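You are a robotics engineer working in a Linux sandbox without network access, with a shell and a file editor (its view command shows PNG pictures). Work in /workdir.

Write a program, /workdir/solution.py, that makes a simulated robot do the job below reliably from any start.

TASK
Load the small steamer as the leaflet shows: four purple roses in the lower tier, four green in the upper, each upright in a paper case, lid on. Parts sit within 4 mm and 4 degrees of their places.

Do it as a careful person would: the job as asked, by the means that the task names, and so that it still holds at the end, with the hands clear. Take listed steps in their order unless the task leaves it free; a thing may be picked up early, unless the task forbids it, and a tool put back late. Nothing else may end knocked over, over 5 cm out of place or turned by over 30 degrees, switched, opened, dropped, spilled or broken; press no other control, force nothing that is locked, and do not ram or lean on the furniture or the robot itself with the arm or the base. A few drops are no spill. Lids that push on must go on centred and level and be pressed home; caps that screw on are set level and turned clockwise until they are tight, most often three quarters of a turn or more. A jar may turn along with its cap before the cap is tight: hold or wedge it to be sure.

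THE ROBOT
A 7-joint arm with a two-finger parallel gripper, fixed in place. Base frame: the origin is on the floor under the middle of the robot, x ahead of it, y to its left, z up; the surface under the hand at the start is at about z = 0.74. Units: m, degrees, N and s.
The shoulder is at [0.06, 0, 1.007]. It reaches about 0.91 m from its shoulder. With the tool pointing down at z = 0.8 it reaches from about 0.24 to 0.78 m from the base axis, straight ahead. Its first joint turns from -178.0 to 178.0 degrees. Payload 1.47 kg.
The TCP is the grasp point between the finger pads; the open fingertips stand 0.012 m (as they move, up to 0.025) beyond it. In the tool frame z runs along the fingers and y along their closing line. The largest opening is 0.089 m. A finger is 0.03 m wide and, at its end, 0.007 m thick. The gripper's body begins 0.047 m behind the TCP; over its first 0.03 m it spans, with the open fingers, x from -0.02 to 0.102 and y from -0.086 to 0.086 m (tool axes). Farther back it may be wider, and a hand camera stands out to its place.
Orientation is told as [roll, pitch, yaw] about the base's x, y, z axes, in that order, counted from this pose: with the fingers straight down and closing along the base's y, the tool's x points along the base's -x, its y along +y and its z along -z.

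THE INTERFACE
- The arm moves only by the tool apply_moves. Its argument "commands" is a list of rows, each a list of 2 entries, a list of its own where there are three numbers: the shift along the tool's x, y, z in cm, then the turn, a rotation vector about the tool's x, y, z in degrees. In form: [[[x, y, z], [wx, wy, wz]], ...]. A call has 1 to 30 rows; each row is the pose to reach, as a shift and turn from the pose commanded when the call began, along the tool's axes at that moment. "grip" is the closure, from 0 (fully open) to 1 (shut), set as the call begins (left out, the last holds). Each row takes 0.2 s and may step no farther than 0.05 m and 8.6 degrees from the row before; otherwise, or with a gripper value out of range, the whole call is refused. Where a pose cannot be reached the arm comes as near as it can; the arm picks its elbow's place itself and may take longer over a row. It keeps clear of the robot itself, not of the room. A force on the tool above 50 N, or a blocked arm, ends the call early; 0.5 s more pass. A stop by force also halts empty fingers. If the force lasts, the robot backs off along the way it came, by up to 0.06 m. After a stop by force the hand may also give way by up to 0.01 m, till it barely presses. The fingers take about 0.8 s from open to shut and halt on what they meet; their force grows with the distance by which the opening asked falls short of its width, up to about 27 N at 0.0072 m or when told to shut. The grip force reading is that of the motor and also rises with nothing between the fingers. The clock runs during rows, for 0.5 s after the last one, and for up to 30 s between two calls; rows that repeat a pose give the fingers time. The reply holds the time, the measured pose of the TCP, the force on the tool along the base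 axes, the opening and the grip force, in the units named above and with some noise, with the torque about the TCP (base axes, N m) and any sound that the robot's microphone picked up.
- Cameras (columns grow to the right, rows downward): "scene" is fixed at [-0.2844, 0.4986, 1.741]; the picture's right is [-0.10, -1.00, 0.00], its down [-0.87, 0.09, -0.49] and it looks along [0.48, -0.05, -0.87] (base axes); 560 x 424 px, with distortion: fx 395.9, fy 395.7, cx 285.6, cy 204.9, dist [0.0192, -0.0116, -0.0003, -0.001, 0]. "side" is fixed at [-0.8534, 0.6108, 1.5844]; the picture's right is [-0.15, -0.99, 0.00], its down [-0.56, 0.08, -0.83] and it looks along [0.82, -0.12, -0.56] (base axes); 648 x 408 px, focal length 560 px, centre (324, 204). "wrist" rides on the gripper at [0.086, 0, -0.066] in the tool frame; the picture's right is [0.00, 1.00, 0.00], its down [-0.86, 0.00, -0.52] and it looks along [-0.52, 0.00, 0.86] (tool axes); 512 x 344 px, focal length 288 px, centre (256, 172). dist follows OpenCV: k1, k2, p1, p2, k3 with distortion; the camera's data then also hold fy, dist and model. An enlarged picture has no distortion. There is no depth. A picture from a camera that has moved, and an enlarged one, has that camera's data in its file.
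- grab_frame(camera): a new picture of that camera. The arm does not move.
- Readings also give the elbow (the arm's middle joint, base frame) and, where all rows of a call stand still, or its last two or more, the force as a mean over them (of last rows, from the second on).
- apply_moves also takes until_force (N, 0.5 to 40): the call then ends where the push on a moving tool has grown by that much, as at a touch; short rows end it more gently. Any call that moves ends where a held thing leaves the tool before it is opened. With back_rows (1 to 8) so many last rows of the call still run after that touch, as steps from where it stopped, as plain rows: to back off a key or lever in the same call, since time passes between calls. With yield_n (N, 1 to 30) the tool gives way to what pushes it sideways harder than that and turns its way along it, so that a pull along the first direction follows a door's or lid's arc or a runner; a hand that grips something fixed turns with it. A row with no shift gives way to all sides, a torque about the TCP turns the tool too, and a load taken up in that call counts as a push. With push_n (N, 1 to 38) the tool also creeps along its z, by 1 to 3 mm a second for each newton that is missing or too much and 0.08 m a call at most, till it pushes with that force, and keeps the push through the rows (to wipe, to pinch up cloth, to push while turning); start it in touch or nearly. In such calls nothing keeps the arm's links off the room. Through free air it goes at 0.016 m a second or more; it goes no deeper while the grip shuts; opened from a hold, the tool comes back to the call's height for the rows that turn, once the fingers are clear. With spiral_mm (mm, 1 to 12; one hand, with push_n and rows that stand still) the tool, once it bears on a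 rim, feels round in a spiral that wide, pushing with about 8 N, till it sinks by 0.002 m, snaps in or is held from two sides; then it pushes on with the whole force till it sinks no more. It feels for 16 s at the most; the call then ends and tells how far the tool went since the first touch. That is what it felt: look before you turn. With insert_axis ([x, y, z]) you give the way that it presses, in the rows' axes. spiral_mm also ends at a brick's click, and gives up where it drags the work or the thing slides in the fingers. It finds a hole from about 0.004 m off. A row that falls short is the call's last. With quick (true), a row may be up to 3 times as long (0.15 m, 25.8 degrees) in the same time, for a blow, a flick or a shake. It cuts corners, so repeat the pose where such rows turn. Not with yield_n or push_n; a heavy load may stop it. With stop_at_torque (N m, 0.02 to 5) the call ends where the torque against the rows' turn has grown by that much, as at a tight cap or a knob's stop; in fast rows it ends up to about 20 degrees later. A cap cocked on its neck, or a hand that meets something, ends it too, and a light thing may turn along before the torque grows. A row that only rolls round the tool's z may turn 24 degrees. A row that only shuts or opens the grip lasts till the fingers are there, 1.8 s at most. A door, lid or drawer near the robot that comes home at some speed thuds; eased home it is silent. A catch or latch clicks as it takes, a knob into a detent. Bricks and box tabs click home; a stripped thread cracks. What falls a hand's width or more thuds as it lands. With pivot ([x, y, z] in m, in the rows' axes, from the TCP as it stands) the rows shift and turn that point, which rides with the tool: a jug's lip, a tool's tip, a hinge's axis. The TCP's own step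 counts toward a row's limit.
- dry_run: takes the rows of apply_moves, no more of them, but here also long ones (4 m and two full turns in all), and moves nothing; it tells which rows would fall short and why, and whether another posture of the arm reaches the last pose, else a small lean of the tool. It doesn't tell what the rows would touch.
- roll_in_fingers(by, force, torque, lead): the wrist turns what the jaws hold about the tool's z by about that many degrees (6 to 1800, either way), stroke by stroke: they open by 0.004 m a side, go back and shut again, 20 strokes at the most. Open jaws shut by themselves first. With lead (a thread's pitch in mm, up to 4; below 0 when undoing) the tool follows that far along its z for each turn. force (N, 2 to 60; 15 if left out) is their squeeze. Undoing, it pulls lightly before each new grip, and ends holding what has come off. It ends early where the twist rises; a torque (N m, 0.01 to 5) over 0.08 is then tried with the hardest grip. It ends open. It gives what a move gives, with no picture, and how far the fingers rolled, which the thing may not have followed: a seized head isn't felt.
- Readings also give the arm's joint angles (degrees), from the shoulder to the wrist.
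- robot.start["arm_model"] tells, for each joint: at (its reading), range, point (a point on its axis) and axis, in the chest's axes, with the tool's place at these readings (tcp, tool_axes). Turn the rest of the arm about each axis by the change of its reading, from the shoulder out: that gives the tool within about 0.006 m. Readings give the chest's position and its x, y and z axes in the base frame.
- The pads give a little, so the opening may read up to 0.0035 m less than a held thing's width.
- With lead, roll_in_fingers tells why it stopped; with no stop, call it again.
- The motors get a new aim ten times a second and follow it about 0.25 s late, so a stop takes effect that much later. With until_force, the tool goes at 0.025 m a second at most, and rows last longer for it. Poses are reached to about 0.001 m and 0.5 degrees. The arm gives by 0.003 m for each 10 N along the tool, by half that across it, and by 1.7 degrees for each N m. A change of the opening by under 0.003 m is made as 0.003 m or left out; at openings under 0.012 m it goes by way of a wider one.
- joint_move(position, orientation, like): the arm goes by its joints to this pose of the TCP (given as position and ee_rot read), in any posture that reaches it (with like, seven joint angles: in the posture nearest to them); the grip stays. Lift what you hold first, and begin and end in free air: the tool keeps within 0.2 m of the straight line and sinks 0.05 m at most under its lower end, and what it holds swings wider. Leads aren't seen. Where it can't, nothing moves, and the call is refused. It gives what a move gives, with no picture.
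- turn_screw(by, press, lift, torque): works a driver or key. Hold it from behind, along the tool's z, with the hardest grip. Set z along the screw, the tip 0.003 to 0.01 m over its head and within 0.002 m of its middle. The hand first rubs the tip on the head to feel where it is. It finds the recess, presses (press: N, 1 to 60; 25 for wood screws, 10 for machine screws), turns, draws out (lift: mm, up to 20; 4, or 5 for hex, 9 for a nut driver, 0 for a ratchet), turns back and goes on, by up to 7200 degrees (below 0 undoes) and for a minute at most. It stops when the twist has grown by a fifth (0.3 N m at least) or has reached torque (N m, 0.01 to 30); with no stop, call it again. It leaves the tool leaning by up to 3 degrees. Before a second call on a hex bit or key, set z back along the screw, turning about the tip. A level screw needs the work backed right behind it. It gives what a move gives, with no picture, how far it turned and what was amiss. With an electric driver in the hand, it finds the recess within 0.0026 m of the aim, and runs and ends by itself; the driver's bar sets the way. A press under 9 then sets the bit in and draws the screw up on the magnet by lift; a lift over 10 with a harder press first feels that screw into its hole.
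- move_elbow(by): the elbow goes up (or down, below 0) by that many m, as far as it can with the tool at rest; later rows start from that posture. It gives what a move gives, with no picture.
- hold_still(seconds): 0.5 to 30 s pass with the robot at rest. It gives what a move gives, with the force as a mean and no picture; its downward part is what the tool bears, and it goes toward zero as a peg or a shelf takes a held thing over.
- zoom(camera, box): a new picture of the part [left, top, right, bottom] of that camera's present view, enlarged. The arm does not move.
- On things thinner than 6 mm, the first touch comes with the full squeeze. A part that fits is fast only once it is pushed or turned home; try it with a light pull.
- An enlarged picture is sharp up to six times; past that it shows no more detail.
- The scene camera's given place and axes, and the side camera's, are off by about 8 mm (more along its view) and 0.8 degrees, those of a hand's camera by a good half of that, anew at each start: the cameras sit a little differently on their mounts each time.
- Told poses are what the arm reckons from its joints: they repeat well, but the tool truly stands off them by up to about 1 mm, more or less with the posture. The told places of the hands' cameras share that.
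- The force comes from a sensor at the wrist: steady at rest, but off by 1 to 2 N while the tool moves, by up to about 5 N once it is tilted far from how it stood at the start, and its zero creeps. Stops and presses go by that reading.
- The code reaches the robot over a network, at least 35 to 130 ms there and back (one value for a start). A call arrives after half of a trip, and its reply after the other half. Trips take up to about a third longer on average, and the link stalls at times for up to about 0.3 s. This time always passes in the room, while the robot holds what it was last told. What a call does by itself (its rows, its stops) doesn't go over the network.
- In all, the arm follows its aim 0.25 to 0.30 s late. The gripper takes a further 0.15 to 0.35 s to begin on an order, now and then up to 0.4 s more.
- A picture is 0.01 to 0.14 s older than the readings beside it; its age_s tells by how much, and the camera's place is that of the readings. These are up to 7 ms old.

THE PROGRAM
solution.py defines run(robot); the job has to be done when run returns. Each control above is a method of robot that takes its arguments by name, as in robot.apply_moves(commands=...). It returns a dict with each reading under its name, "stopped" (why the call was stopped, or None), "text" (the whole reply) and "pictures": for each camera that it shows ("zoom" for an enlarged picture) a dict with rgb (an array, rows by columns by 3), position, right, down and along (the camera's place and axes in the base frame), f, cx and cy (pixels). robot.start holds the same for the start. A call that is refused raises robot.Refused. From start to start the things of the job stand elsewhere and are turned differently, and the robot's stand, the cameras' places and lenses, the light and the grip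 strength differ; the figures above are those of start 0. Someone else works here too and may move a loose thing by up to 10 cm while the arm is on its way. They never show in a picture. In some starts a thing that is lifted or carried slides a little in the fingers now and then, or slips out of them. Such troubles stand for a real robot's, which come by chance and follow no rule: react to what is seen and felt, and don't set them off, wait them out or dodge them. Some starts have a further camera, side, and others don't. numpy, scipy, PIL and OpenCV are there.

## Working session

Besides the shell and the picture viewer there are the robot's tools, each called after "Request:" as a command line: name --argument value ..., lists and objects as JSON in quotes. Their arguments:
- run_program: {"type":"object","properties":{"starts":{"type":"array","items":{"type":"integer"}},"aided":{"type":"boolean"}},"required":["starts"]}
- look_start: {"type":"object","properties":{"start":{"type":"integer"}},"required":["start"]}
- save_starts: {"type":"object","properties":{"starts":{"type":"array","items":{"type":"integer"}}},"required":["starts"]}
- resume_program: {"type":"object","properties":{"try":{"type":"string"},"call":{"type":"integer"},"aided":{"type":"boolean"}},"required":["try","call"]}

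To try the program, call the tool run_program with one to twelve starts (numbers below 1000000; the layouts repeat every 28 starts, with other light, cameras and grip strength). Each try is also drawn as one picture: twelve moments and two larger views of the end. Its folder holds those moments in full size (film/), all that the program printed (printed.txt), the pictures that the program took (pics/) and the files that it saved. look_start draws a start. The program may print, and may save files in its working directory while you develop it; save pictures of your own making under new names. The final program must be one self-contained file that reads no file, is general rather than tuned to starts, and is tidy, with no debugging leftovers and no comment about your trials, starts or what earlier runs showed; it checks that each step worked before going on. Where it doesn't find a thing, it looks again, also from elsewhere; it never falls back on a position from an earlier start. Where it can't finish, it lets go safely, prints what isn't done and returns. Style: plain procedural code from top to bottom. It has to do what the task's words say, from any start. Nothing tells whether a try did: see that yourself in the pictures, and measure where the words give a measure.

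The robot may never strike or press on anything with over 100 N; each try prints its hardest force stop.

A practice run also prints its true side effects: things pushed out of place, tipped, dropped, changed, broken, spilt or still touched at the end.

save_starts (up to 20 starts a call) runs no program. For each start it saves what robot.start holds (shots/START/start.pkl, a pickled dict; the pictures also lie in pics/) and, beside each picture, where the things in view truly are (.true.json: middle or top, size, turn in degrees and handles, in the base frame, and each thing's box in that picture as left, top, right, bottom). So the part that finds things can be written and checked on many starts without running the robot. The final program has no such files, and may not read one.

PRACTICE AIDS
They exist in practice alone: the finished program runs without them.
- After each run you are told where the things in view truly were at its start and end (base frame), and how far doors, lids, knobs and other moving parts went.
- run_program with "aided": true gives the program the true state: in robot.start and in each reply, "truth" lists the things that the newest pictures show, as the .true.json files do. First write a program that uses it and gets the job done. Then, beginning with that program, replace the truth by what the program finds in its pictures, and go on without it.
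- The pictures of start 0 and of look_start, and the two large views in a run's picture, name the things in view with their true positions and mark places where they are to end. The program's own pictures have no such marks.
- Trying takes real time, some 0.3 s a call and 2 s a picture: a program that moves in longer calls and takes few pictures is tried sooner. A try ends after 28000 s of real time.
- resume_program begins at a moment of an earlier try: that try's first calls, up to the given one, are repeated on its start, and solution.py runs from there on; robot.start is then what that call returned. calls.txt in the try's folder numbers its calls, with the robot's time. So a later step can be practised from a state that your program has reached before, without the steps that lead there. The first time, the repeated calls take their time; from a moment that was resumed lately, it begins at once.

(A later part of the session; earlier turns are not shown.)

```bash
cd /workdir && cat src/c_sq.py src/d_plan.py
```

```text
# ---------------------------------------------------------------- pan, tiers and lid

def square_edges(half, z, length):
    """The four sides of a square, each in two halves, as pairs of end points."""
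    return [carry_points(pose([0, 0, z], yaw), [[half, 0, 0], [half, way * length, 0]])
            for yaw in (0, 90, 180, 270) for way in (1, -1)]


@lru_cache
def edges_of(kind):
    if kind == "lid":
        ribs = [carry_points(pose([0, 0, 0], yaw), [[0.022, 0.022, 0.043], [0.068, 0.068, 0.020]])
                for yaw in (0, 90, 180, 270)]
        return np.array(square_edges(0.087, 0.0135, 0.08) + square_edges(0.0725, 0.0175, 0.068) + ribs)
    top = HEIGHT[kind] - 0.001
    bar = [[[0.114, 0, 0], [0.114, way * 0.025, 0]] for way in (1, -1)]
    bar += [[[0.104, y, 0], [0.112, y, 0]] for y in (-0.028, 0.028)]
    handles = [carry_points(pose([0, 0, top - 0.015], yaw), edge) for yaw in (0, 180) for edge in bar]
    return np.array(square_edges(WALL_IN, top, 0.075) + square_edges(WALL_OUT, top, 0.075)
                    + square_edges(WALL_IN, top - 0.057, 0.07) + handles)


def edge_strength(view, poses, edges, blur):
    """For each pose and edge, the mean step in brightness across that edge in the picture."""
    if blur not in view:
        view[blur] = cv2.GaussianBlur(view["grey"], (0, 0), blur)
    ends = project(view, np.array([carry_points(matrix, edges) for matrix in poses]))
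    along = ends[:, :, 1:] - ends[:, :, :1]
    points = ends[:, :, :1] + along * np.linspace(0, 1, 16)[:, None]
    across = along[..., ::-1] * [1, -1] / np.linalg.norm(along, axis=-1, keepdims=True) * max(0.6, blur)
    steps = sample(view[blur], points + across) - sample(view[blur], points - across)
    return abs((np.clip(steps, -0.4, 0.4) * (sample(view["free"], points) > 0.99)).mean(-1))


def edge_scores(views, kind, poses, blur=0.5):
    return np.mean([np.sqrt(edge_strength(view, poses, edges_of(kind), blur)).mean(1) for view in views], 0)


def fit_edges(views, kind, guess, search, depth=0.0):
    """Shift and turn a pose until the thing's edges lie on those in the pictures."""
    sight = between(guess, pose(eye(views[0])))[:3, 3]
    ways = [(np.array([1, 0, 0]), 0, search), (np.array([0, 1, 0]), 0, search), (np.zeros(3), 600, search)]
    if depth:
        ways.append((sight / sight[2], 0, depth))
    for share, blur in ((1, 1.2), (0.7, 0.8), (0.5, 0.5), (0.15, 0.5)):
        for shift, yaw, span in ways:
            poses = [guess @ pose(shift * by, yaw * by) for by in np.linspace(-span, span, 41) * share]
            scores = edge_scores(views, kind, poses, blur)
            guess = poses[scores.argmax()]
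    return {"kind": kind, "pose": guess, "score": scores.max()}


def prominence(views, kind, matrix):
    """By how much a thing's edges fit better at a pose than anywhere one hole's spacing off it."""
    scores = edge_scores(views, kind, [matrix @ pose([x, y, 0]) for x, y in product((0, -0.024, 0.024), repeat=2)])
    return scores[0] - scores[1:].max()


def square_spots(view, z, half):
    """Poses at which four straight edges form a square on the level z."""
    step, found = 0.002, []
    reach = round(half / step)
    for yaw in range(0, 90, 4):
        plane = pose(aim_point(view, z), yaw)
        grey = cv2.GaussianBlur(flatten(view, view["grey"], plane, 0.4, step), (0, 0), 0.7)
        free = flatten(view, view["free"], plane, 0.4, step)
        score = 0
        for across, box, axis in (((1, 0), (1, 2 * reach - 5), 1), ((0, 1), (2 * reach - 5, 1), 0)):
            slope = np.clip(cv2.Sobel(grey, -1, *across) / 8, -0.06, 0.06) / 0.06 * free
            line = np.sqrt(maximum_filter(abs(cv2.blur(slope, box)), 3, axes=axis))
            score = score + np.roll(line, reach, axis) + np.roll(line, -reach, axis)
        found += [{"pose": plane @ pose(spot), "score": value} for value, spot in peaks(score / 4, step, 0.05, 0.55, 5)]
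    return [spot["pose"] for spot in strongest(found, 0.02)[:6]]


def find_holes(view, tier, search):
    """The holes of a tier's floor that show near their places: their indices and pixels."""
    step, size = 0.0005, round(search / 0.0005)
    plane = tier @ pose(UP * HOLE_LEVEL)
    grey = cv2.GaussianBlur(flatten(view, view["grey"], plane, 0.09, step), (0, 0), 6)
    xx, yy, xy = (cv2.Sobel(grey, -1, *order) * 9 for order in ((2, 0), (0, 2), (1, 1)))
    blobs = np.sqrt(np.maximum(xx * yy - xy ** 2, 0))
    free = cv2.erode(flatten(view, view["free"], plane, 0.09, step), np.ones((13, 13), np.uint8))
    indices, spots = [], []
    for index, hole in enumerate(HOLES):
        column, row = np.round(hole[:2] / step).astype(int) + len(grey) // 2
        offset, strength = summit(blobs[row - size:row + size + 1, column - size:column + size + 1])
        if strength > 0.04 and abs(offset).max() < size - 1 and free[row + round(offset[1]), column + round(offset[0])] > 0.99:
            indices.append(index)
            spots.append(hole + [*(offset * step), 0])
    return np.array(indices, int), project(view, carry_points(tier, np.reshape(spots, (-1, 3))))


def nudged(matrix, change):
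    return matrix @ pose(change[:3]) @ turn(np.degrees(change[3:]))


def fit_holes(view, guess, level=True):
    """A tier's pose from its holes, with the number of holes that agree as its score."""
    free = np.array([1, 1, 0, 0, 0, 1]) if level else np.ones(6)
    for search in (0.011, 0.006, 0.003):
        indices, pixels = find_holes(view, guess, search)
        if len(indices) < 6:
            return {"kind": "tier", "pose": guess, "score": 0}
        scale = view["f"] / np.linalg.norm(eye(view) - guess[:3, 3]) * 0.0003

        def misses(change):
            return (project(view, carry_points(nudged(guess, change * free), HOLES[indices])) - pixels).ravel() / scale

        result = least_squares(misses, np.zeros(6), loss="cauchy", f_scale=search / 0.003, x_scale=0.001)
        guess = nudged(guess, result.x * free)
    return {"kind": "tier", "pose": guess, "score": int((np.hypot(*result.fun.reshape(-1, 2).T) < 2.5).sum())}


def fit_vessel(view, kind, spot):
    """The pan or a tier under a square, turned so that its handles fit."""
    fits = [fit_edges([view], kind, spot @ pose(-UP * 0.065, yaw), 0.014) for yaw in (0, 90)]
    return max(fits, key=lambda fit: fit["score"])


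def find_vessels(view, z=TABLE):
    """The pan and the empty tiers on the level z: a tier has holes in its floor, the pan none."""
    found = []
    for spot in square_spots(view, z + 0.065, 0.084):
        pan, tier = fit_vessel(view, "pan", spot), fit_vessel(view, "tier", spot)
        holes = fit_holes(view, tier["pose"], level=False)["score"]
        in_sight = sample(view["free"], project(view, carry_points(pan["pose"], HOLES))).mean()
        if holes >= 20 and tier["score"] > 0.27:
            found.append(tier)
        elif holes < 12 and in_sight > 0.8 and pan["score"] > 0.3:
            found.append(pan)
    return strongest(found, 0.15)


def find_lid(view, z=TABLE):
    """Lids on the level z: a dark knob with a square rim round it."""
    step, found = 0.002, []
    plane = pose(aim_point(view, z + KNOB))
    grey = flatten(view, view["grey"], plane, 0.4, step)
    dark = np.clip(state.white.mean() - cv2.dilate(grey, np.ones((5, 5), np.uint8)), 0, 1.2)
    score = (cv2.GaussianBlur(dark, (0, 0), 3) - cv2.GaussianBlur(dark, (0, 0), 9))
    score *= cv2.erode(flatten(view, view["free"], plane, 0.4, step), np.ones((11, 11), np.uint8))
    for _, spot in peaks(score, step, 0.05, 0.15, 8):
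        poses = [plane @ pose(spot + [x, y, -KNOB], yaw)
                 for x, y, yaw in product((-0.004, 0, 0.004), (-0.004, 0, 0.004), range(0, 90, 3))]
        found.append(fit_edges([view], "lid", poses[edge_scores([view], "lid", poses, 1.2).argmax()], 0.006))
    return strongest([lid for lid in found if lid["score"] > 0.26], 0.15)


def fit_mount(sightings, tier):
    """Fit the camera's true place on the hand to sightings of one tier's holes.

    Gives the tier's pose and the typical miss in pixels.
    """
    def unpack(values):
        state.mount = nudged(np.eye(4), values[:6])
        return tier @ pose([values[6], values[7], 0], np.degrees(values[8]))

    def misses(values):
        holes = carry_points(unpack(values), HOLES)
        return np.concatenate([(project(view, holes[indices]) - pixels).ravel() / 2
                               for view, indices, pixels in sightings] + [values[:3] / 0.008, values[3:6] / 0.01])

    result = least_squares(misses, np.zeros(9), loss="soft_l1", x_scale=0.001)
    return unpack(result.x), 2 * np.median(abs(result.fun))


# ---------------------------------------------------------------- reach and room

def to_polar(tool):
    """A hand pose as bearing, radius, height, heading (counted from outward) and lean."""
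    place, heading = tool[:3, 3], yaw_of(tool @ FLIP)
    lean = Rotation.from_matrix((pose(place, -heading) @ tool @ FLIP)[:3, :3]).as_rotvec(degrees=True)
    return np.array([bearing(place), radius(place), place[2], wrap(heading - bearing(place)), *lean])


def from_polar(values):
    return pose(polar(*values[:3]), values[0] + values[3]) @ turn(values[4:]) @ FLIP


def wrist(tool):
    """The wrist's distance from the shoulder, by how many degrees it is bent, and its place."""
    along = tool[:3, 2]
    flange = tool[:3, 3] - 0.2468 * along - SHOULDER
    out = flange - (flange @ along) * along
    out /= np.linalg.norm(out)
    centre = flange - 0.076 * out
    distance = np.linalg.norm(centre)
    elbow = np.arccos(min(1, (distance ** 2 + 0.3512 ** 2 - 0.2977 ** 2) / (2 * distance * 0.3512)))
    slope = np.arccos(centre[2] / distance) + elbow + np.radians(12.75)
    forearm = np.append(centre[:2] / np.linalg.norm(centre[:2]) * np.sin(slope), np.cos(slope))
    return distance, np.degrees(np.arctan2(forearm @ out, forearm @ along)), centre + SHOULDER


def within_reach(tool, pivot=None):
    """The pose, leaned outward about a pivot (or the TCP) as far as it takes to reach it."""
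    place = tool[:3, 3] if pivot is None else pivot
    axis = np.cross(place - SHOULDER, UP) / radius(place)
    for lean in np.arange(0, 50, 0.25):
        leaned = pose(place) @ turn(axis * lean) @ pose(-place) @ tool
        if wrist(leaned)[0] <= REACH:
            break
    return leaned


@lru_cache(maxsize=64)
def hand_points(gap):
    """Points on the edges of the fingers, the gripper's body and its fittings, in the tool frame."""
    linkage = gap / 2 + 0.042
    boxes = finger_boxes(gap) + [((-0.02, 0.02), (-linkage, linkage), (-0.047, -0.09))]
    halves = [((0.02, 0.106), 0.02, (-0.047, -0.11)), ((-0.057, -0.02), 0.022, (-0.078, -0.14)),
              ((-0.04, 0.04), 0.055, (-0.077, -0.15)), ((-0.05, 0.05), 0.065, (-0.14, -0.25))]
    boxes += [(x, (0, side * y), z) for x, y, z in halves for side in (1, -1)]
    points = []
    for box in boxes:
        grid = np.array(list(product(*(np.linspace(*ends, int(abs(ends[1] - ends[0]) / 0.005) + 2) for ends in box))))
        points.append(grid[sum(np.isin(grid[:, k], box[k]) for k in range(3)) >= 2])
    return np.concatenate(points)


def distance_to(thing, points):
    """How close the points come to a thing, taken as solid from its top down."""
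    x, y, z = carry_points(np.linalg.inv(thing["pose"]), points).T
    x, y, above = abs(x), abs(y), z - HEIGHT[thing["kind"]]
    if thing["kind"] in WIDTH:
        return np.maximum(np.hypot(x, y) - WIDTH[thing["kind"]] / 2, above).min()
    ring = np.maximum(x, y)
    if thing["kind"] == "lid":
        return np.maximum(ring - 0.088, z - np.interp(ring, [0.02, 0.022, 0.0725], [0.071, 0.048, 0.02])).min()
    wall = np.maximum(np.maximum(WALL_IN - ring, ring - WALL_OUT), above)
    handles = np.max([abs(x - 0.1) - 0.015, y - 0.028, above + 0.012], 0)
    return min(wall.min(), handles.min())


def strain(tool, gap, things):
    """What it costs to have the hand at that pose; inf where it is out of reach or has no room."""
    distance, bend, joint = wrist(tool)
    heading = to_polar(tool)[3]
    if distance > REACH or abs(heading) > 151 or bend < (3 if abs(heading) < 3 else 16):
        return np.inf
    points = carry_points(tool, hand_points(gap))
    room = 0.02
    for thing in things:
        low = points[points[:, 2] < thing["pose"][2, 3] + HEIGHT[thing["kind"]] + room]
        if len(low) and apart(thing["pose"], tool) < 0.3:
            room = min(room, distance_to(thing, low))
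        if joint[2] < thing["pose"][2, 3] + HEIGHT[thing["kind"]] + 0.08:
            room = min(room, distance_to(thing, [joint]) - 0.06)
        if room < 0.0015:
            return np.inf
    return 0.01 / room + (heading / 120) ** 2 + max(0, 25 - bend) / 10 + max(0, distance - 0.628) * 100


def round_grips(kind):
    """The ways to hold a case or a rose, as (cost, the tool's pose in the thing's frame)."""
    grips = []
    for tilt, aside in product((0, 5, 10, 15, 20, 26, 32, 38, 44, 50), (-0.009, -0.005, 0, 0.004, 0.008)):
        height = max(0.005 if kind == "case" else 0.009, 0.0045 + (aside + 0.015) * np.sin(np.radians(tilt)))
        off_middle = aside + (0.0145 - height) * np.sin(np.radians(tilt))
        if height < 0.0105 and abs(off_middle) < 0.0088:
            tool = hand_pose(UP * height, 0, tilt) @ pose([-aside, 0, -fingertip(WIDTH[kind])])
            grips.append(((tilt / 30) ** 2 + 0.5 * (tilt < 10) + (off_middle / 0.007) ** 2, tool))
    return grips


def best_heading(spot, grip, gap, things):
    """The cheapest hand pose that holds a round thing on the spot by that grip, as (cost, pose).

    A pose that has been tried there before costs more.
    """
    place = spot[:3, 3]
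    tried = [tool for tool in state.tried if np.linalg.norm(tool[:3, 3] - (spot @ pose(UP * 0.025))[:3, 3]) < 0.03]
    tools = [pose(place, bearing(place) + heading) @ grip for heading in range(-150, 151, 6)]
    costs = [strain(tool, gap, things) + sum(np.linalg.norm(tool - other) < 0.3 for other in tried) for tool in tools]
    return min(costs), tools[np.argmin(costs)]
```

```bash
cd /workdir && cat src/e_move.py
```

```text
# ---------------------------------------------------------------- moving

def note(reply):
    state.tool = pose(reply["position"])
    state.tool[:3, :3] = Rotation.from_euler("xyz", reply["ee_rot"], degrees=True).as_matrix() * [-1, 1, -1]
    state.gap, state.squeeze, state.joints = reply["finger_gap"], reply["grip_force"], reply["joint angles"]
    state.force = np.linalg.norm(reply["ft_force"])
    return reply["stopped"]


def step_between(first, second):
    """The shift (m) and the turn (degrees) from one pose to another, in the first one's axes."""
    step = between(first, second)
    return step[:3, 3], Rotation.from_matrix(step[:3, :3]).as_rotvec(degrees=True)


def miss(target):
    """How far the tool is from a pose, in m and in degrees."""
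    return [np.linalg.norm(part) for part in step_between(state.tool, target)]


def send(poses, gap=None, **options):
    """Run rows counted from the measured pose, which takes out any steady lag of the arm."""
    if gap is not None:
        options["grip"] = float(np.clip(1 - gap / OPEN, 0, 1))
    steps = [step_between(state.tool, target) for target in poses]
    rows = [[(100 * shift).tolist(), twist.tolist()] for shift, twist in steps]
    return note(state.robot.apply_moves(commands=rows, **options))


def set_gap(gap):
    send([state.tool], gap)


def glide(start, end, **options):
    """Go between two polar poses, easing in and out. Gives the reason if the arm stopped early."""
    def along(share):
        return within_reach(from_polar(start + (end - start) * share))

    marks = [along(share) for share in np.linspace(0, 1, 9)]
    length, angle = 8 * np.linalg.norm([step_between(*pair) for pair in zip(marks, marks[1:])], axis=2).max(0)
    gain = 0.005 if state.held else 0.012
    count = int(max(1.6 * length / 0.046, 1.6 * angle / 8, np.sqrt(5 * length / gain))) + 1
    if count > 29:
        middle = (start + end) / 2
        return glide(start, middle, **options) or glide(middle, end, **options)
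    shares = (1 - np.cos(np.linspace(0, np.pi, count + 1)[1:])) / 2
    return send([along(share) for share in [*shares, 1]], **options)


def move(target, **options):
    """Go straight to a pose. With until_force, tells whether the hand touched something on the way."""
    for _ in range(4):
        stopped = glide(to_polar(state.tool), to_polar(target), **options)
        distance, angle = miss(within_reach(target))
        if not stopped and distance < 0.006 and angle < 3:
            return False
        if stopped and "left the tool" in stopped:
            check_hold()
        elif stopped and "as was asked" in stopped:
            return True
        elif stopped or state.force > 12:
            raise Trouble("the arm was " + (stopped or "held up"))
    raise Trouble("the arm does not get to its goal")


def settle(target):
    """Go to a pose as exactly as the arm can."""
    for _ in range(3):
        distance, angle = miss(within_reach(target))
        if distance > 0.0009 or angle > 0.6:
            move(target)


def lower(target, force=4.0):
    """Go down to a pose, feeling for contact. Gives the height that was left at a touch."""
    if move(shifted(target, UP * 0.003), until_force=force) or move(target, until_force=force):
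        return state.tool[2, 3] - target[2, 3]
    return 0.0


def raised(tool, level):
    """The pose, lifted so that the hand and what it holds are no lower than a level."""
    points = hand_points(round(state.gap, 2))
    if state.held:
        foot = outline_of(state.held["kind"]) - UP * state.held["sag"]
        points = np.vstack([points, carry_points(state.held["grasp"], foot)])
    lifted = tool
    for _ in range(2):
        lifted = shifted(lifted, UP * max(0, level - carry_points(within_reach(lifted), points)[:, 2].min()))
    return lifted


def safe_level():
    tops = [thing["pose"][2, 3] + HEIGHT[thing["kind"]] for thing in state.stack + state.things + state.doubts]
    return max([TABLE + HEIGHT["tier"], *tops]) + 0.025


def rise():
    above = raised(state.tool, safe_level())
    if miss(above)[0] > 0.004:
        move(above)


def carry_tier(target):
    """Carry a tier across feeling for contact, as it may swing down in the fingers.

    The force reading drifts as the hand turns, so a stop counts only if it keeps coming.
    """
    for _ in range(3):
        check_hold()
        if not move(target, until_force=3):
            return
    state.held["sag"] = SAG
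    raise Trouble("the tier touched something on its way")


def travel(target, gap=None):
    """Go up, across and down to a pose; the fingers take the given opening on the way across."""
    rise()
    above = raised(target, safe_level())
    if state.held and state.held["kind"] == "tier":
        carry_tier(above)
    else:
        move(above, gap=gap)
    if abs(state.joints[2]) > 35:
        note(state.robot.move_elbow(by=0.3))
    if above[2, 3] > target[2, 3] + 0.001 and move(target, until_force=5):
        raise Trouble("the hand touched something on its way down")


def take_posture():
    """Go high above the table and bring the arm into its plain posture, camera outward."""
    move(raised(state.tool, 1.06))
    angle = bearing(state.tool[:3, 3])
    note(state.robot.joint_move(position=polar(angle, 0.48, 1.08).tolist(), orientation=[0, 0, float(wrap(angle + 180))],
                                like=[float(angle), 0, 0, 100, 0, 80, 0]))


# ---------------------------------------------------------------- looking

def look():
    picture = state.robot.grab_frame(camera="wrist")["pictures"]["wrist"]
    return make_view(picture, state.tool, state.gap)


def look_at(point, heading=0, distance=0.27, tilt=31):
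    """Aim the camera at a point, leaning the hand as the arm's reach demands, and take a picture."""
    for lean in range(tilt, -10, -3):
        tool = hand_pose(point, bearing(point) + heading, lean) @ pose(-distance * CAMERA_AXIS - CAMERA_PLACE)
        tool = within_reach(tool, point)
        if wrist(tool)[1] > 25:
            break
    travel(raised(tool, safe_level()), OPEN)
    return look()


def covers(big, thing):
    """Whether a thing's middle is within the outline of the pan, a tier or the lid."""
    return abs(between(big["pose"], thing["pose"])[:2, 3]).max() < 0.095


def take_stock(view, kinds):
    """Enter the things of these kinds that the picture shows on the table."""
    found = find_vessels(view) if {"pan", "tier"} & set(kinds) else []
    found += find_lid(view) if "lid" in kinds else []
    found += [thing for kind in WIDTH if kind in kinds for thing in find_round(view, kind)]
    for thing in found:
        big = thing["kind"] not in WIDTH
        rivals = [other for other in state.things if (other["kind"] not in WIDTH) == big
                  and apart(thing["pose"], other["pose"]) < (0.15 if big else 0.035)]
        hidden = any(covers(other, thing) for other in state.stack + state.things
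                     if other["kind"] not in WIDTH and not any(other is rival for rival in rivals))
        if not hidden and not (big and any(rival["score"] > thing["score"] for rival in rivals)):
            forget(*rivals, *(other for other in state.things if big and covers(thing, other)))
            state.things.append(thing)
            state.seen.append(thing["pose"])


def forget(*things):
    state.things = [other for other in state.things if not any(other is thing for thing in things)]


def known(kind):
    return [thing for thing in state.things if thing["kind"] == kind]


def search(wanted):
    """Look over the table, from each thing seen on to its neighbours, until so many of each kind are known."""
    def complete():
        return all(len(known(kind)) >= count for kind, count in wanted.items())

    for offset, (distance, tilt, spacing) in product((0, 0.5), ((0.53, 31, 20), (0.64, 40, 22), (0.47, 12, 36))):
        angles = bearing(state.tool[:3, 3]) + np.arange(-7 + offset, 8) * spacing
        stops = [hand_pose(polar(angle, distance, 1.08 - 0.06 * offset), angle, tilt) for angle in angles if abs(angle) < 113]
        while not complete():
            nearby = [k for k, stop in enumerate(stops) if min((apart(stop, seen) for seen in state.seen), default=0) < 0.25]
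            if not nearby:
                break
            travel(stops.pop(min(nearby, key=lambda k: apart(stops[k], state.tool))), OPEN)
            view = look()
            state.shades.append(view["colour"][view["grey"] > np.median(view["grey"])][::50])
            state.white = np.median(np.concatenate(state.shades), 0)
            take_stock(view, [kind for kind in HEIGHT if kind in WIDTH or kind in wanted])
    return complete()


def locate(kind):
    """The nearest thing of that kind on the table, searched for if none is known."""
    if not search({kind: 1}):
        raise Trouble("no " + NAMES[kind] + " is to be seen")
    return min(known(kind), key=lambda thing: radius(thing["pose"][:3, 3]))


def measure(thing):
    """Find the exact pose of the pan, a tier or the lid from two close views."""
    kind, middle = thing["kind"], thing["pose"][:3, 3] + UP * 0.03
    views = [look_at(middle, heading, tilt=25) for heading in (-45, 45)]
    seen = fit_edges(views, kind, fit_edges(views, kind, thing["pose"], 0.012)["pose"], 0.006)
    if kind == "tier":
        holes = fit_holes(views[1], seen["pose"], level=False)
        leans = holes["score"] >= 20 and holes["pose"][2, 2] < np.cos(np.radians(2))
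        seen = fit_edges(views, kind, holes["pose"], 0.004) if leans else seen
    if prominence(views, kind, seen["pose"]) < (0.1 if kind == "pan" else 0.06):
        raise lost(thing, "is not where it was")
    thing["pose"] = seen["pose"]


def on_top(height):
    """The pose that high over the foot of the steamer's top part, half way between its middle and the pan's."""
    pan, top = state.stack[0]["pose"], state.stack[-1]["pose"]
    return pose([*(pan + top)[:2, 3] / 2, top[2, 3] + height], yaw_of(top))


def next_seat():
    return on_top(HEIGHT[state.stack[-1]["kind"]] - NESTING)


def follow(seen):
    """Shift and turn what is known of the whole steamer, so that its top part lines up with this pose."""
    top = state.stack[-1]["pose"]
    change = pose([*seen[:2, 3], top[2, 3]], yaw_of(top) + wrap(yaw_of(seen) - yaw_of(top), 90)) @ np.linalg.inv(top)
    for part in state.stack:
        part["pose"] = change @ part["pose"]


def lost(thing, how):
    """Strike a thing off, to be looked for again where it was. Gives the trouble to raise."""
    forget(thing)
    state.doubts.append(thing)
    return Trouble(f"the {NAMES[thing['kind']]} {how}")


def look_again(thing):
    """Renew what is known round the place where a thing was: on the table and, for its parts, on the steamer."""
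    kind = thing["kind"]
    forget(*(other for other in state.things if other["kind"] in WIDTH and apart(other["pose"], thing["pose"]) < 0.08))
    view = look_at(np.append(thing["pose"][:2, 3], TABLE), distance=0.3 if kind in WIDTH else 0.42)
    take_stock(view, {*WIDTH, kind})
    if kind not in WIDTH and state.stack and apart(thing["pose"], next_seat()) < 0.15:
        seat = next_seat()
        view = look_at(seat[:3, 3], distance=0.35)
        found = (find_lid if kind == "lid" else find_vessels)(view, seat[2, 3])
        state.things += [part for part in found if part["kind"] == kind and apart(part["pose"], seat) < 0.06]


def calibrate():
    """Work out how the camera truly sits on the hand, from a tier seen from several sides."""
    tier, sightings, error = locate("tier")["pose"], [], np.inf
    for place in ((0, 0.33, 31), (45, 0.27, 25), (90, 0.24, 12), (0, 0.22, 15), (-45, 0.27, 25), (-90, 0.24, 12)):
        view = look_at(tier[:3, 3] + UP * FLOOR, *place)
        seen = fit_holes(view, fit_edges([view], "tier", tier, 0.015)["pose"], level=False)
        if seen["score"] >= 20:
            sightings.append((view, *find_holes(view, seen["pose"], 0.003)))
            tier, error = fit_mount(sightings, tier)
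    state.things = []
    if len(sightings) < 4 or error > 1:
        state.mount = np.eye(4)
        raise Trouble("the pictures of the tier do not agree")
```

```bash
cd /workdir && cat src/f_job.py
```

```text
# ---------------------------------------------------------------- handling

def others(*things):
    """Everything that the hand has to keep clear of, but for these things."""
    return [other for other in state.things + state.stack + state.inside if not any(other is thing for thing in things)]


def held_pose():
    return state.tool @ state.held["grasp"]


def check_hold(view=None):
    """Make sure that the thing taken up is still between the fingers."""
    if not state.held:
        return
    kind = state.held["kind"]
    if kind == "case":
        holding = state.gap > CLOSED[kind] + 0.0018 or match_round(view or look(), kind, held_pose(), 0.012)["score"] > MATCH
    elif kind in WIDTH:
        holding = colour_map(view or look(), kind, held_pose() @ pose(UP * ROSE_MIDDLE), 0.01, 0.001).max() > 0.6
    else:
        holding = state.gap > {"tier": 0.0012, "lid": 0.015}[kind]
    if not holding:
        thing, state.held = {"kind": kind, "pose": held_pose()}, None
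        raise lost(thing, "is not in the hand")
    # A tier that has slid down to the fingertips hangs askew and prises them apart.
    if kind == "tier" and state.gap > 0.0038 and not state.held["sag"]:
        state.held["sag"] = SAG
        raise Trouble("the tier has slid in the fingers")


def check_seat_in_hand(view):
    """Make sure that the held case or rose sits as it was taken. Gives its shift along the pads."""
    check_hold(view)
    kind, expected = state.held["kind"], held_pose()
    seen = match_round(view, kind, expected, 0.005)
    if seen["score"] < 0.75 * MATCH or apart(seen["pose"], expected) > 0.0042:
        raise Trouble("the " + NAMES[kind] + " has slid in the fingers")
    # A rose that has sunk a little looks the same as one that has shifted.
    return expected[:3, 0] * between(expected, seen["pose"])[0, 3] * (0.75 if kind == "case" else 0.3)


def close_on(kind):
    """Close the fingers and let them come to rest, which takes a while on soft dough."""
    set_gap(CLOSED[kind])
    for _ in range(4):
        note(state.robot.hold_still(seconds=1.0))
        if kind not in COLOURS or (state.squeeze < 2.5 and abs(state.gap - CLOSED[kind]) < 0.0013):
            break


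def grasp(thing, tool, grip):
    """Go down round a thing and close the fingers on it."""
    settle(shifted(tool, UP * (state.tool[2, 3] - tool[2, 3])))
    if lower(tool) > 0.002:
        raise lost(thing, "does not fit between the fingers")
    close_on(thing["kind"])
    state.held = {"kind": thing["kind"], "grasp": np.linalg.inv(grip), "from": thing["pose"], "sag": 0.0}
    state.inside = [other for other in state.inside if other is not thing]
    forget(*(other for other in state.things if apart(other["pose"], thing["pose"]) < 0.015))


def release():
    set_gap(LOOSE[state.held["kind"]])
    state.held = None
    rise()


def put_down(tool):
    """Set what is held down gently, with the hand at this pose."""
    kind, place = state.held["kind"], tool @ state.held["grasp"]
    if apart(state.tool, tool) > 0.005 or miss(tool)[1] > 20:
        travel(raised(tool, safe_level()))
    lower(tool, 8 if kind == "tier" else 4)
    level = TABLE if place[2, 3] < TABLE + 0.04 else place[2, 3]
    thing = {"kind": kind, "pose": pose([*place[:2, 3], level], yaw_of(place)), "score": 0.0}
    if level == TABLE or kind not in WIDTH:
        state.things.append(thing)
    release()
    return thing


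# ---------------------------------------------------------------- tiers and lid

def square_grips(kind):
    """The ways to hold a tier (by a plain wall) or the lid (by its knob), as (cost, tool in its frame)."""
    if kind == "lid":
        return [((tilt / 25) ** 2, hand_pose(UP * 0.052, heading, tilt) @ pose([0, 0, -fingertip(0.03)]))
                for heading, tilt in product(range(0, 360, 15), (0, 8, 15, 22))]
    wall = (WALL_IN + WALL_OUT) / 2
    return [((tilt / 25) ** 2, hand_pose([0, side * wall, HEIGHT[kind] - 0.005], heading, tilt))
            for side, heading, tilt in product((1, -1), (0, 180), (0, 8, 15, 22, 30, 38, 45))]


def leaned_on_wall(tier, grip):
    """The pinch on a tier's wall, leaned across that wall as far as the arm's reach demands."""
    for lean in sorted(range(-25, 26), key=abs):
        tool = tier @ pose(grip[:3, 3]) @ turn([lean, 0, 0]) @ pose(-grip[:3, 3]) @ grip
        if wrist(tool)[0] < REACH - 0.005:
            break
    return tool


def plan_square(thing, seat):
    """The best grip, the hand's pose for taking the thing, and the seat as the thing is to be turned."""
    kind, plans = thing["kind"], []
    for cost, grip in square_grips(kind):
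        tool = within_reach(thing["pose"] @ grip) if kind == "lid" else leaned_on_wall(thing["pose"], grip)
        cost += (step_between(thing["pose"] @ grip, tool)[1] ** 2).sum() / 50
        cost += strain(tool, LOOSE[kind], [other for other in others(thing) if not covers(thing, other)])
        for yaw in range(0, 360, 90 if kind == "lid" else 180):
            turned = seat @ pose([0, 0, 0], yaw)
            plans.append((cost + strain(turned @ grip, LOOSE[kind], []), grip, tool, turned))
    cost, *plan = min(plans, key=lambda plan: plan[0])
    if cost == np.inf:
        raise Trouble("there is no way to take the " + kind)
    return plan


def take_square(thing, seat):
    """Pick up a tier or the lid. Gives the seat, turned as suits the grip."""
    kind = thing["kind"]
    grip, tool, seat = plan_square(thing, seat)
    travel(shifted(tool, UP * 0.055), LOOSE[kind])
    view = look()
    seen = fit_holes(view, thing["pose"]) if kind == "tier" else fit_edges([view], kind, thing["pose"], 0.006)
    plain = seen["score"] >= 15 if kind == "tier" else prominence([view], kind, seen["pose"]) > 0.05
    if not plain or deviation(thing["pose"], seen["pose"]) > 0.005:
        raise lost(thing, "has moved")
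    grasp(thing, seen["pose"] @ between(thing["pose"], tool) if kind == "tier" else tool, grip)
    move(shifted(state.tool, UP * 0.03))
    check_hold()
    return seat


def measure_in_hand():
    """See how the tier or the lid now sits in the fingers: a tier may slide, the lid also turns with its knob."""
    view, expected = look(), held_pose()
    check_hold()
    if state.held["kind"] == "tier":
        seen = fit_holes(view, expected, level=False)
        actual = seen["pose"] if seen["score"] >= 8 and deviation(expected, seen["pose"]) > 0.005 else expected
    else:
        turned = [expected @ pose([0, 0, 0], yaw) for yaw in np.arange(-15, 15.1, 0.5)]
        seen = fit_edges([view], "lid", turned[edge_scores([view], "lid", turned, 1.2).argmax()], 0.004, 0.01)
        actual = pose(expected[:3, 3] + (seen["pose"] - expected)[:3, 3] * [0.7, 0.7, 1], yaw_of(seen["pose"]))
        if prominence([view], "lid", seen["pose"]) < 0.02 or apart(expected, seen["pose"]) > 0.005:
            raise Trouble("the lid has slid in the fingers")
    state.held["grasp"] = between(state.tool, actual)


def seat_square(seat):
    """Carry the held tier or lid to its seat, set it in, and let go once the seat bears it."""
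    thing = {"kind": state.held["kind"], "pose": seat, "score": 0.0}
    travel(shifted(seat, UP * 0.03) @ np.linalg.inv(state.held["grasp"]))
    measure_in_hand()
    tool = seat @ np.linalg.inv(state.held["grasp"])
    settle(shifted(tool, UP * 0.016))
    left = lower(shifted(tool, -UP * 0.001), 5)
    if left > 0.0075:
        raise Trouble("something is in the way on the steamer")
    if not left and not move(shifted(tool, -UP * 0.008), until_force=2):
        raise Trouble("the steamer is not where it was")
    state.things.append(thing)
    release()
    return thing


def measure_on_steamer(thing):
    """Find the exact pose of a tier or the lid on the steamer. Tells whether it has sunk level into its seat."""
    kind, guess, seat = thing["kind"], thing["pose"], next_seat()
    if kind == "tier":
        seen = fit_holes(look_at(guess[:3, 3] + UP * FLOOR, distance=0.22), guess, level=False)
        plain = seen["score"] >= 20 and seen["pose"][2, 3] > seat[2, 3] - 0.03
    else:
        views = [look_at(guess[:3, 3] + UP * 0.02, heading, tilt=25) for heading in (-45, 45)]
        seen = fit_edges(views, kind, guess, 0.008, 0.012)
        plain = prominence(views, kind, seen["pose"]) > 0.04
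    if not plain:
        raise lost(thing, "is not on the steamer")
    level = pose([*seen["pose"][:2, 3], seat[2, 3]], yaw_of(seen["pose"]))
    sunk = deviation(level, seen["pose"]) < 0.0035
    thing["pose"] = level if sunk else seen["pose"]
    # The seat leaves a tier little play: if it sits far off, the whole steamer has shifted.
    if sunk and kind == "tier" and apart(level, seat) > 0.0045:
        follow(level)
    return sunk


def stack_on(thing):
    """Set a tier or the lid on the steamer, and set it anew until it sits level and true."""
    seat = next_seat()
    for tolerance in (0.0021, 0.0025, 0.003, 0.0036):
        seat = take_square(thing, seat)
        thing = seat_square(seat)
        if not measure_on_steamer(thing):
            seat = shifted(seat, 0.03 * thing["pose"][:3, 2] * [1, 1, 0])
        elif max(apart(thing["pose"], part["pose"]) for part in state.stack) > tolerance:
            seat = shifted(seat, (next_seat() - thing["pose"])[:3, 3] / 2)
        else:
            forget(thing)
            state.stack.append(thing)
            state.inside, state.corrections = [], 0
            return
    raise Trouble("the " + thing["kind"] + " does not sit right")


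def measure_pan():
    state.things, state.stack = state.things + state.stack, []
    pan = locate("pan")
    measure(pan)
    forget(pan)
    state.stack = [pan]


def cover(kind):
    """Put a tier or the lid on the steamer: one that lies on it badly, or else one from the table."""
    thing = next((thing for thing in known(kind) if state.stack and covers(state.stack[0], thing)), None)
    if thing:
        measure_on_steamer(thing)
    else:
        (inspect if len(state.stack) > 1 else measure_pan)()
        thing = locate(kind)
        measure(thing)
    stack_on(thing)


# ---------------------------------------------------------------- cases and roses

def find_steamer():
    """Look from farther off for the steamer, by the rim of its top tier."""
    top = state.stack[-1]["pose"]
    view = look_at(top[:3, 3], distance=0.38)
    fits = [fit_vessel(view, "tier", spot) for spot in square_spots(view, top[2, 3] + 0.065, 0.084)]
    best = max(fits, key=lambda fit: fit["score"], default=None)
    if best and best["score"] > 0.3:
        follow(best["pose"])


def inspect():
    """Look into the top tier: where it stands, and what stands in it."""
    top = state.stack[-1]["pose"]
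    view = look_at(top[:3, 3] + UP * FLOOR, distance=0.22)
    seen = fit_holes(view, top)
    if seen["score"] < 8 or prominence([view], "tier", seen["pose"]) < 0.01:
        find_steamer()
        raise Trouble("the steamer is not where it was")
    follow(seen["pose"])
    state.inside = find_inside(view, seen["pose"])


def slots():
    """The four places in the top tier, the farthest first."""
    places = [on_top(FLOOR) @ pose([x, y, 0]) for x, y in product((SLOT, -SLOT), repeat=2)]
    return sorted(places, key=lambda place: -radius(place[:3, 3]))


def standing_at(spot, kind):
    """The thing of that kind which stands at a place in the tier, if any."""
    return next((thing for thing in state.inside if thing["kind"] == kind and apart(thing["pose"], spot) < 0.025), None)


def release_spot(kind, spot, grip):
    """Where a thing is let go: a rose a little above its case, so that the fingers clear the rim."""
    lowest = carry_points(grip, hand_points(0.04))[:, 2].min()
    return spot if kind == "case" or spot[2, 3] == TABLE else shifted(spot, UP * (HEIGHT["case"] + 0.001 - lowest))


def plan_round(things, spot):
    """Which of the things to bring to the spot, and how: (thing, grip, taking pose, placing pose), or None."""
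    kind = things[0]["kind"]
    around = [other for other in others() if apart(other["pose"], spot) > 0.025 or other["kind"] not in WIDTH]
    endings = []
    for cost, grip in round_grips(kind):
        effort, tool = best_heading(release_spot(kind, spot, grip), grip, LOOSE[kind], around)
        if effort < np.inf:
            endings.append((cost + effort, grip, tool))
    plans = []
    for thing, (cost, grip, placing) in product(things, endings):
        effort, taking = best_heading(thing["pose"], grip, WIDE[kind], others(thing))
        plans.append((cost + effort - 25 * radius(thing["pose"][:3, 3]), thing, grip, taking, placing))
    cost, *plan = min(plans, key=lambda plan: plan[0], default=[np.inf])
    return plan if cost < np.inf else None


def take_round(thing, grip, tool):
    kind = thing["kind"]
    state.tried.append(tool)
    travel(shifted(tool, UP * 0.045), WIDE[kind])
    view = look()
    seen, case = (match_round(view, sought, thing["pose"], 0.012) for sought in (kind, "case"))
    if seen["score"] < MATCH:
        raise lost(thing, "has moved")
    if kind != "case" and case["score"] > 0.42:
        state.things += [case] if case["pose"][2, 3] == TABLE else []
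        raise Trouble("the " + NAMES[kind] + " stands in a paper case")
    tool = shifted(tool, (seen["pose"] - thing["pose"])[:3, 3])
    thing["pose"] = seen["pose"]
    grasp(thing, tool, grip)
    move(shifted(state.tool, UP * 0.03))
    check_seat_in_hand(look())


def set_round(tool):
    """Carry the held case or rose over the tier, aim by the tier's holes and set it down."""
    tier = state.stack[-1]["pose"]
    spot = between(tier, tool @ state.held["grasp"])
    travel(raised(tool, safe_level()))
    view = look()
    offset = check_seat_in_hand(view)
    seen = fit_holes(view, tier)
    if seen["score"] >= 8:
        tier = seen["pose"]
    tool = shifted(tool, (tier @ spot - tool @ state.held["grasp"])[:3, 3] - offset)
    settle(raised(tool, safe_level() - 0.018))
    if lower(tool, 3) > 0.012:
        raise Trouble("something is in the way in the tier")
    release()


def free_spot():
    """A clear place on the table, within easy reach, where something stood before."""
    spots = [pose([*seen[:2, 3], TABLE]) for seen in state.seen]
    return max(spots, key=lambda spot: min([0.05] + [distance_to(thing, carry_points(spot, 0.03 * CIRCLE)) for thing in others()])
               - 0.1 * abs(radius(spot[:3, 3]) - 0.55))


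def move_to_table(things):
    """Set one of these things on a clear place of the table."""
    plan = plan_round(things, free_spot())
    if not plan:
        forget(*things)
        raise Trouble("there is no way to take the " + NAMES[things[0]["kind"]])
    take_round(*plan[:3])
    put_down(plan[3])


def plan_turning(rose):
    """How to take a fallen rose by its body and set it on the table with its bud turned up.

    Where the hand cannot turn that far, the rose is laid down with its bud toward the robot.
    Gives the grip and the hand's poses for taking and for placing.
    """
    kind, spot, around = rose["kind"], free_spot()[:3, 3], others(rose)
    body = carry_points(pose(UP * 0.019) @ turn([0, rose["slope"], 0]), UP * -0.0065)
    plans = [(np.inf,)]
    for way, tilt, depth in product((1, -1), range(-30, 51, 10), (0.007, 0.002)):
        grip = hand_pose(body, 90 - 90 * way, tilt) @ pose([0, 0, depth - fingertip(WIDTH[kind])])
        effort = strain(rose["pose"] @ grip, WIDE[kind], around) + 0.004 / depth
        for angle, yaw in product((0, 70, 80), range(-180, 180, 15)):
            if effort < np.inf and -30 <= tilt + way * angle <= 50:
                tool = pose(spot + UP * 0.016, bearing(spot) + yaw) @ turn([0, -angle, 0]) @ pose(-body) @ grip
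                cost = effort + strain(tool, LOOSE[kind], around) - angle / 4 - (0 if angle else abs(yaw) / 30)
                plans.append((cost, grip, rose["pose"] @ grip, tool))
    cost, *plan = min(plans, key=lambda plan: plan[0])
    if cost == np.inf:
        raise lost(rose, "lies where the hand has no room")
    return plan


def stand_up(rose):
    """Take a close look at a rose that seems to have fallen over, and turn it toward upright."""
    rose.pop("slope")
    rose.update(match_rose(look_at(rose["pose"][:3, 3] + UP * 0.02, distance=0.2), rose["kind"], rose["pose"]))
    if rose["score"] < MATCH:
        raise lost(rose, "has moved")
    if "slope" in rose:
        grip, taking, placing = plan_turning(rose)
        travel(shifted(taking, UP * 0.045), WIDE[rose["kind"]])
        grasp(rose, taking, grip)
        move(shifted(state.tool, UP * 0.03))
        check_hold()
        look_again(put_down(placing))


def bring(kind, spot):
    """Bring a case or a rose to a place in the tier, or else do what makes that possible.

    A rose that has fallen into a case on the table goes in with that case, in place of an empty one.
    """
    locate(kind)
    for rose in known(kind):
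        if "slope" in rose:
            return stand_up(rose)
    filled = [case for case, rose in product(known("case"), state.things)
              if rose["kind"] in COLOURS and apart(case["pose"], rose["pose"]) < 0.015]
    things = filled if filled and kind == "case" else known(kind)
    plan = plan_round(things, spot)
    if plan:
        take_round(*plan[:3])
        set_round(plan[3])
    else:
        move_to_table([standing_at(spot, "case")] if filled and kind != "case" else things)


def shift_case(case, rose, by):
    """Move a case in the tier a little, with the rose that may be in it."""
    state.corrections += 1
    around = others(case, rose)
    plans = [(*best_heading(case["pose"], grip, SNUG, around), cost, grip) for cost, grip in round_grips("case")]
    effort, tool, _, grip = min(plans, key=lambda plan: plan[0] + plan[2])
    if effort == np.inf:
        return drag_case(case, rose, by)
    state.tried.append(tool)
    travel(raised(tool, safe_level()), SNUG)
    seen = match_round(look(), "case", case["pose"], 0.005)
    if seen["score"] > MATCH:
        tool = shifted(tool, (seen["pose"] - case["pose"])[:3, 3])
    grasp(case, tool, grip)
    settle(shifted(tool, by + UP * 0.004))
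    lower(shifted(tool, by), 3)
    release()


def drag_case(case, rose, by):
    """Slide a case that the fingers cannot get round: by its rose, or with the fingers inside it."""
    gap, depth = (LOOSE[rose["kind"]], HEIGHT["case"] + 0.001) if rose else (0.012, 0.008)
    spot, plans = pose([*(rose or case)["pose"][:2, 3], case["pose"][2, 3] + depth]), []
    for tilt in range(0, 41, 8):
        grip = hand_pose([0, 0, 0.015 * np.sin(np.radians(tilt))], 0, tilt) @ pose([0.008 * (tilt > 10), 0, -fingertip(gap)])
        effort, tool = best_heading(spot, grip, gap, others(case, rose))
        plans.append((effort + (tilt / 15) ** 2, tool))
    effort, tool = min(plans, key=lambda plan: plan[0])
    if effort == np.inf:
        raise Trouble("there is no room to move a paper case in the tier")
    travel(raised(tool, safe_level()), gap)
    if lower(tool, 3) > 0.003:
        raise Trouble("something is in the way in the tier")
    if rose:
        close_on(rose["kind"])
        by = by + (case["pose"] - rose["pose"])[:3, 3] * [1, 1, 0]
    move(shifted(tool, by * (1 + (0.003 if rose else 0.005) / np.linalg.norm(by))))
    move(shifted(tool, by))
    set_gap(gap)
    rise()


def do_next_chore(colour):
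    """Do what has to be done next in the top tier. Tells whether there was anything."""
    cases, roses = ([standing_at(spot, kind) for spot in slots()] for kind in ("case", colour))
    strays = [thing for thing in state.inside if not any(thing is placed for placed in cases + roses)]
    strays += [rose for case, rose in zip(cases, roses) if rose and not case]
    for rose in state.inside:
        if "slope" in rose:
            stand_up(rose)
            return True
    if strays:
        move_to_table(strays[:1])
        return True
    tolerance = np.interp(state.corrections, [5, 10], [0.0019, 0.0034])
    for spot, case, rose in zip(slots(), cases, roses):
        if case:
            errors = np.array([(thing["pose"] - spot)[:3, 3] * [1, 1, 0] for thing in (case, rose) if thing])
            if np.linalg.norm(errors, axis=1).max() > tolerance and np.linalg.norm(errors.mean(0)) > tolerance / 2:
                shift_case(case, rose, -errors.mean(0))
                return True
    for spot, case in zip(slots(), cases):
        if not case:
            bring("case", spot)
            return True
    for spot, case, rose in zip(slots(), cases, roses):
        if not rose:
            bring(colour, shifted(spot, 0.5 * (case["pose"] - spot)[:3, 3]))
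            return True
    return False


def fill(colour):
    """Put four cases and then four roses into the top tier, and put right what stands amiss."""
    for _ in range(30):
        inspect()
        if not do_next_chore(colour):
            return
    raise Trouble("the tier does not get filled")


# ---------------------------------------------------------------- the job

def recover():
    """Go up, unwind the arm, put back what the hand holds, and look again where something went amiss."""
    if abs(state.joints[2]) > 70 or abs(state.joints[4]) > 100:
        take_posture()
    if state.held:
        put_down(state.held["from"] @ np.linalg.inv(state.held["grasp"]))
    rise()
    while state.doubts:
        look_again(state.doubts.pop())


def persist(step, *arguments):
    """Carry out a step, starting it anew when something goes wrong. Tells whether it worked."""
    for _ in range(12):
        try:
            recover()
            step(*arguments)
            return True
        except Trouble as trouble:
            print("Setback:", trouble)
    return False


def run(robot):
    vars(state).update(robot=robot, mount=np.eye(4), held=None, things=[], stack=[], inside=[],
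                       seen=[], shades=[], doubts=[], tried=[])
    note(robot.start)
    take_posture()
    steps = [("measuring the camera", calibrate), ("finding the things", search, ALL_THINGS),
             ("the lower tier", cover, "tier"), ("the purple roses", fill, "purple"),
             ("the upper tier", cover, "tier"), ("the green roses", fill, "green"), ("the lid", cover, "lid")]
    while steps and persist(*steps[0][1:]):
        steps.pop(0)
    persist(take_posture)
    print("Not done: " + ", ".join(step[0] for step in steps) if steps else "The steamer is loaded.")
```

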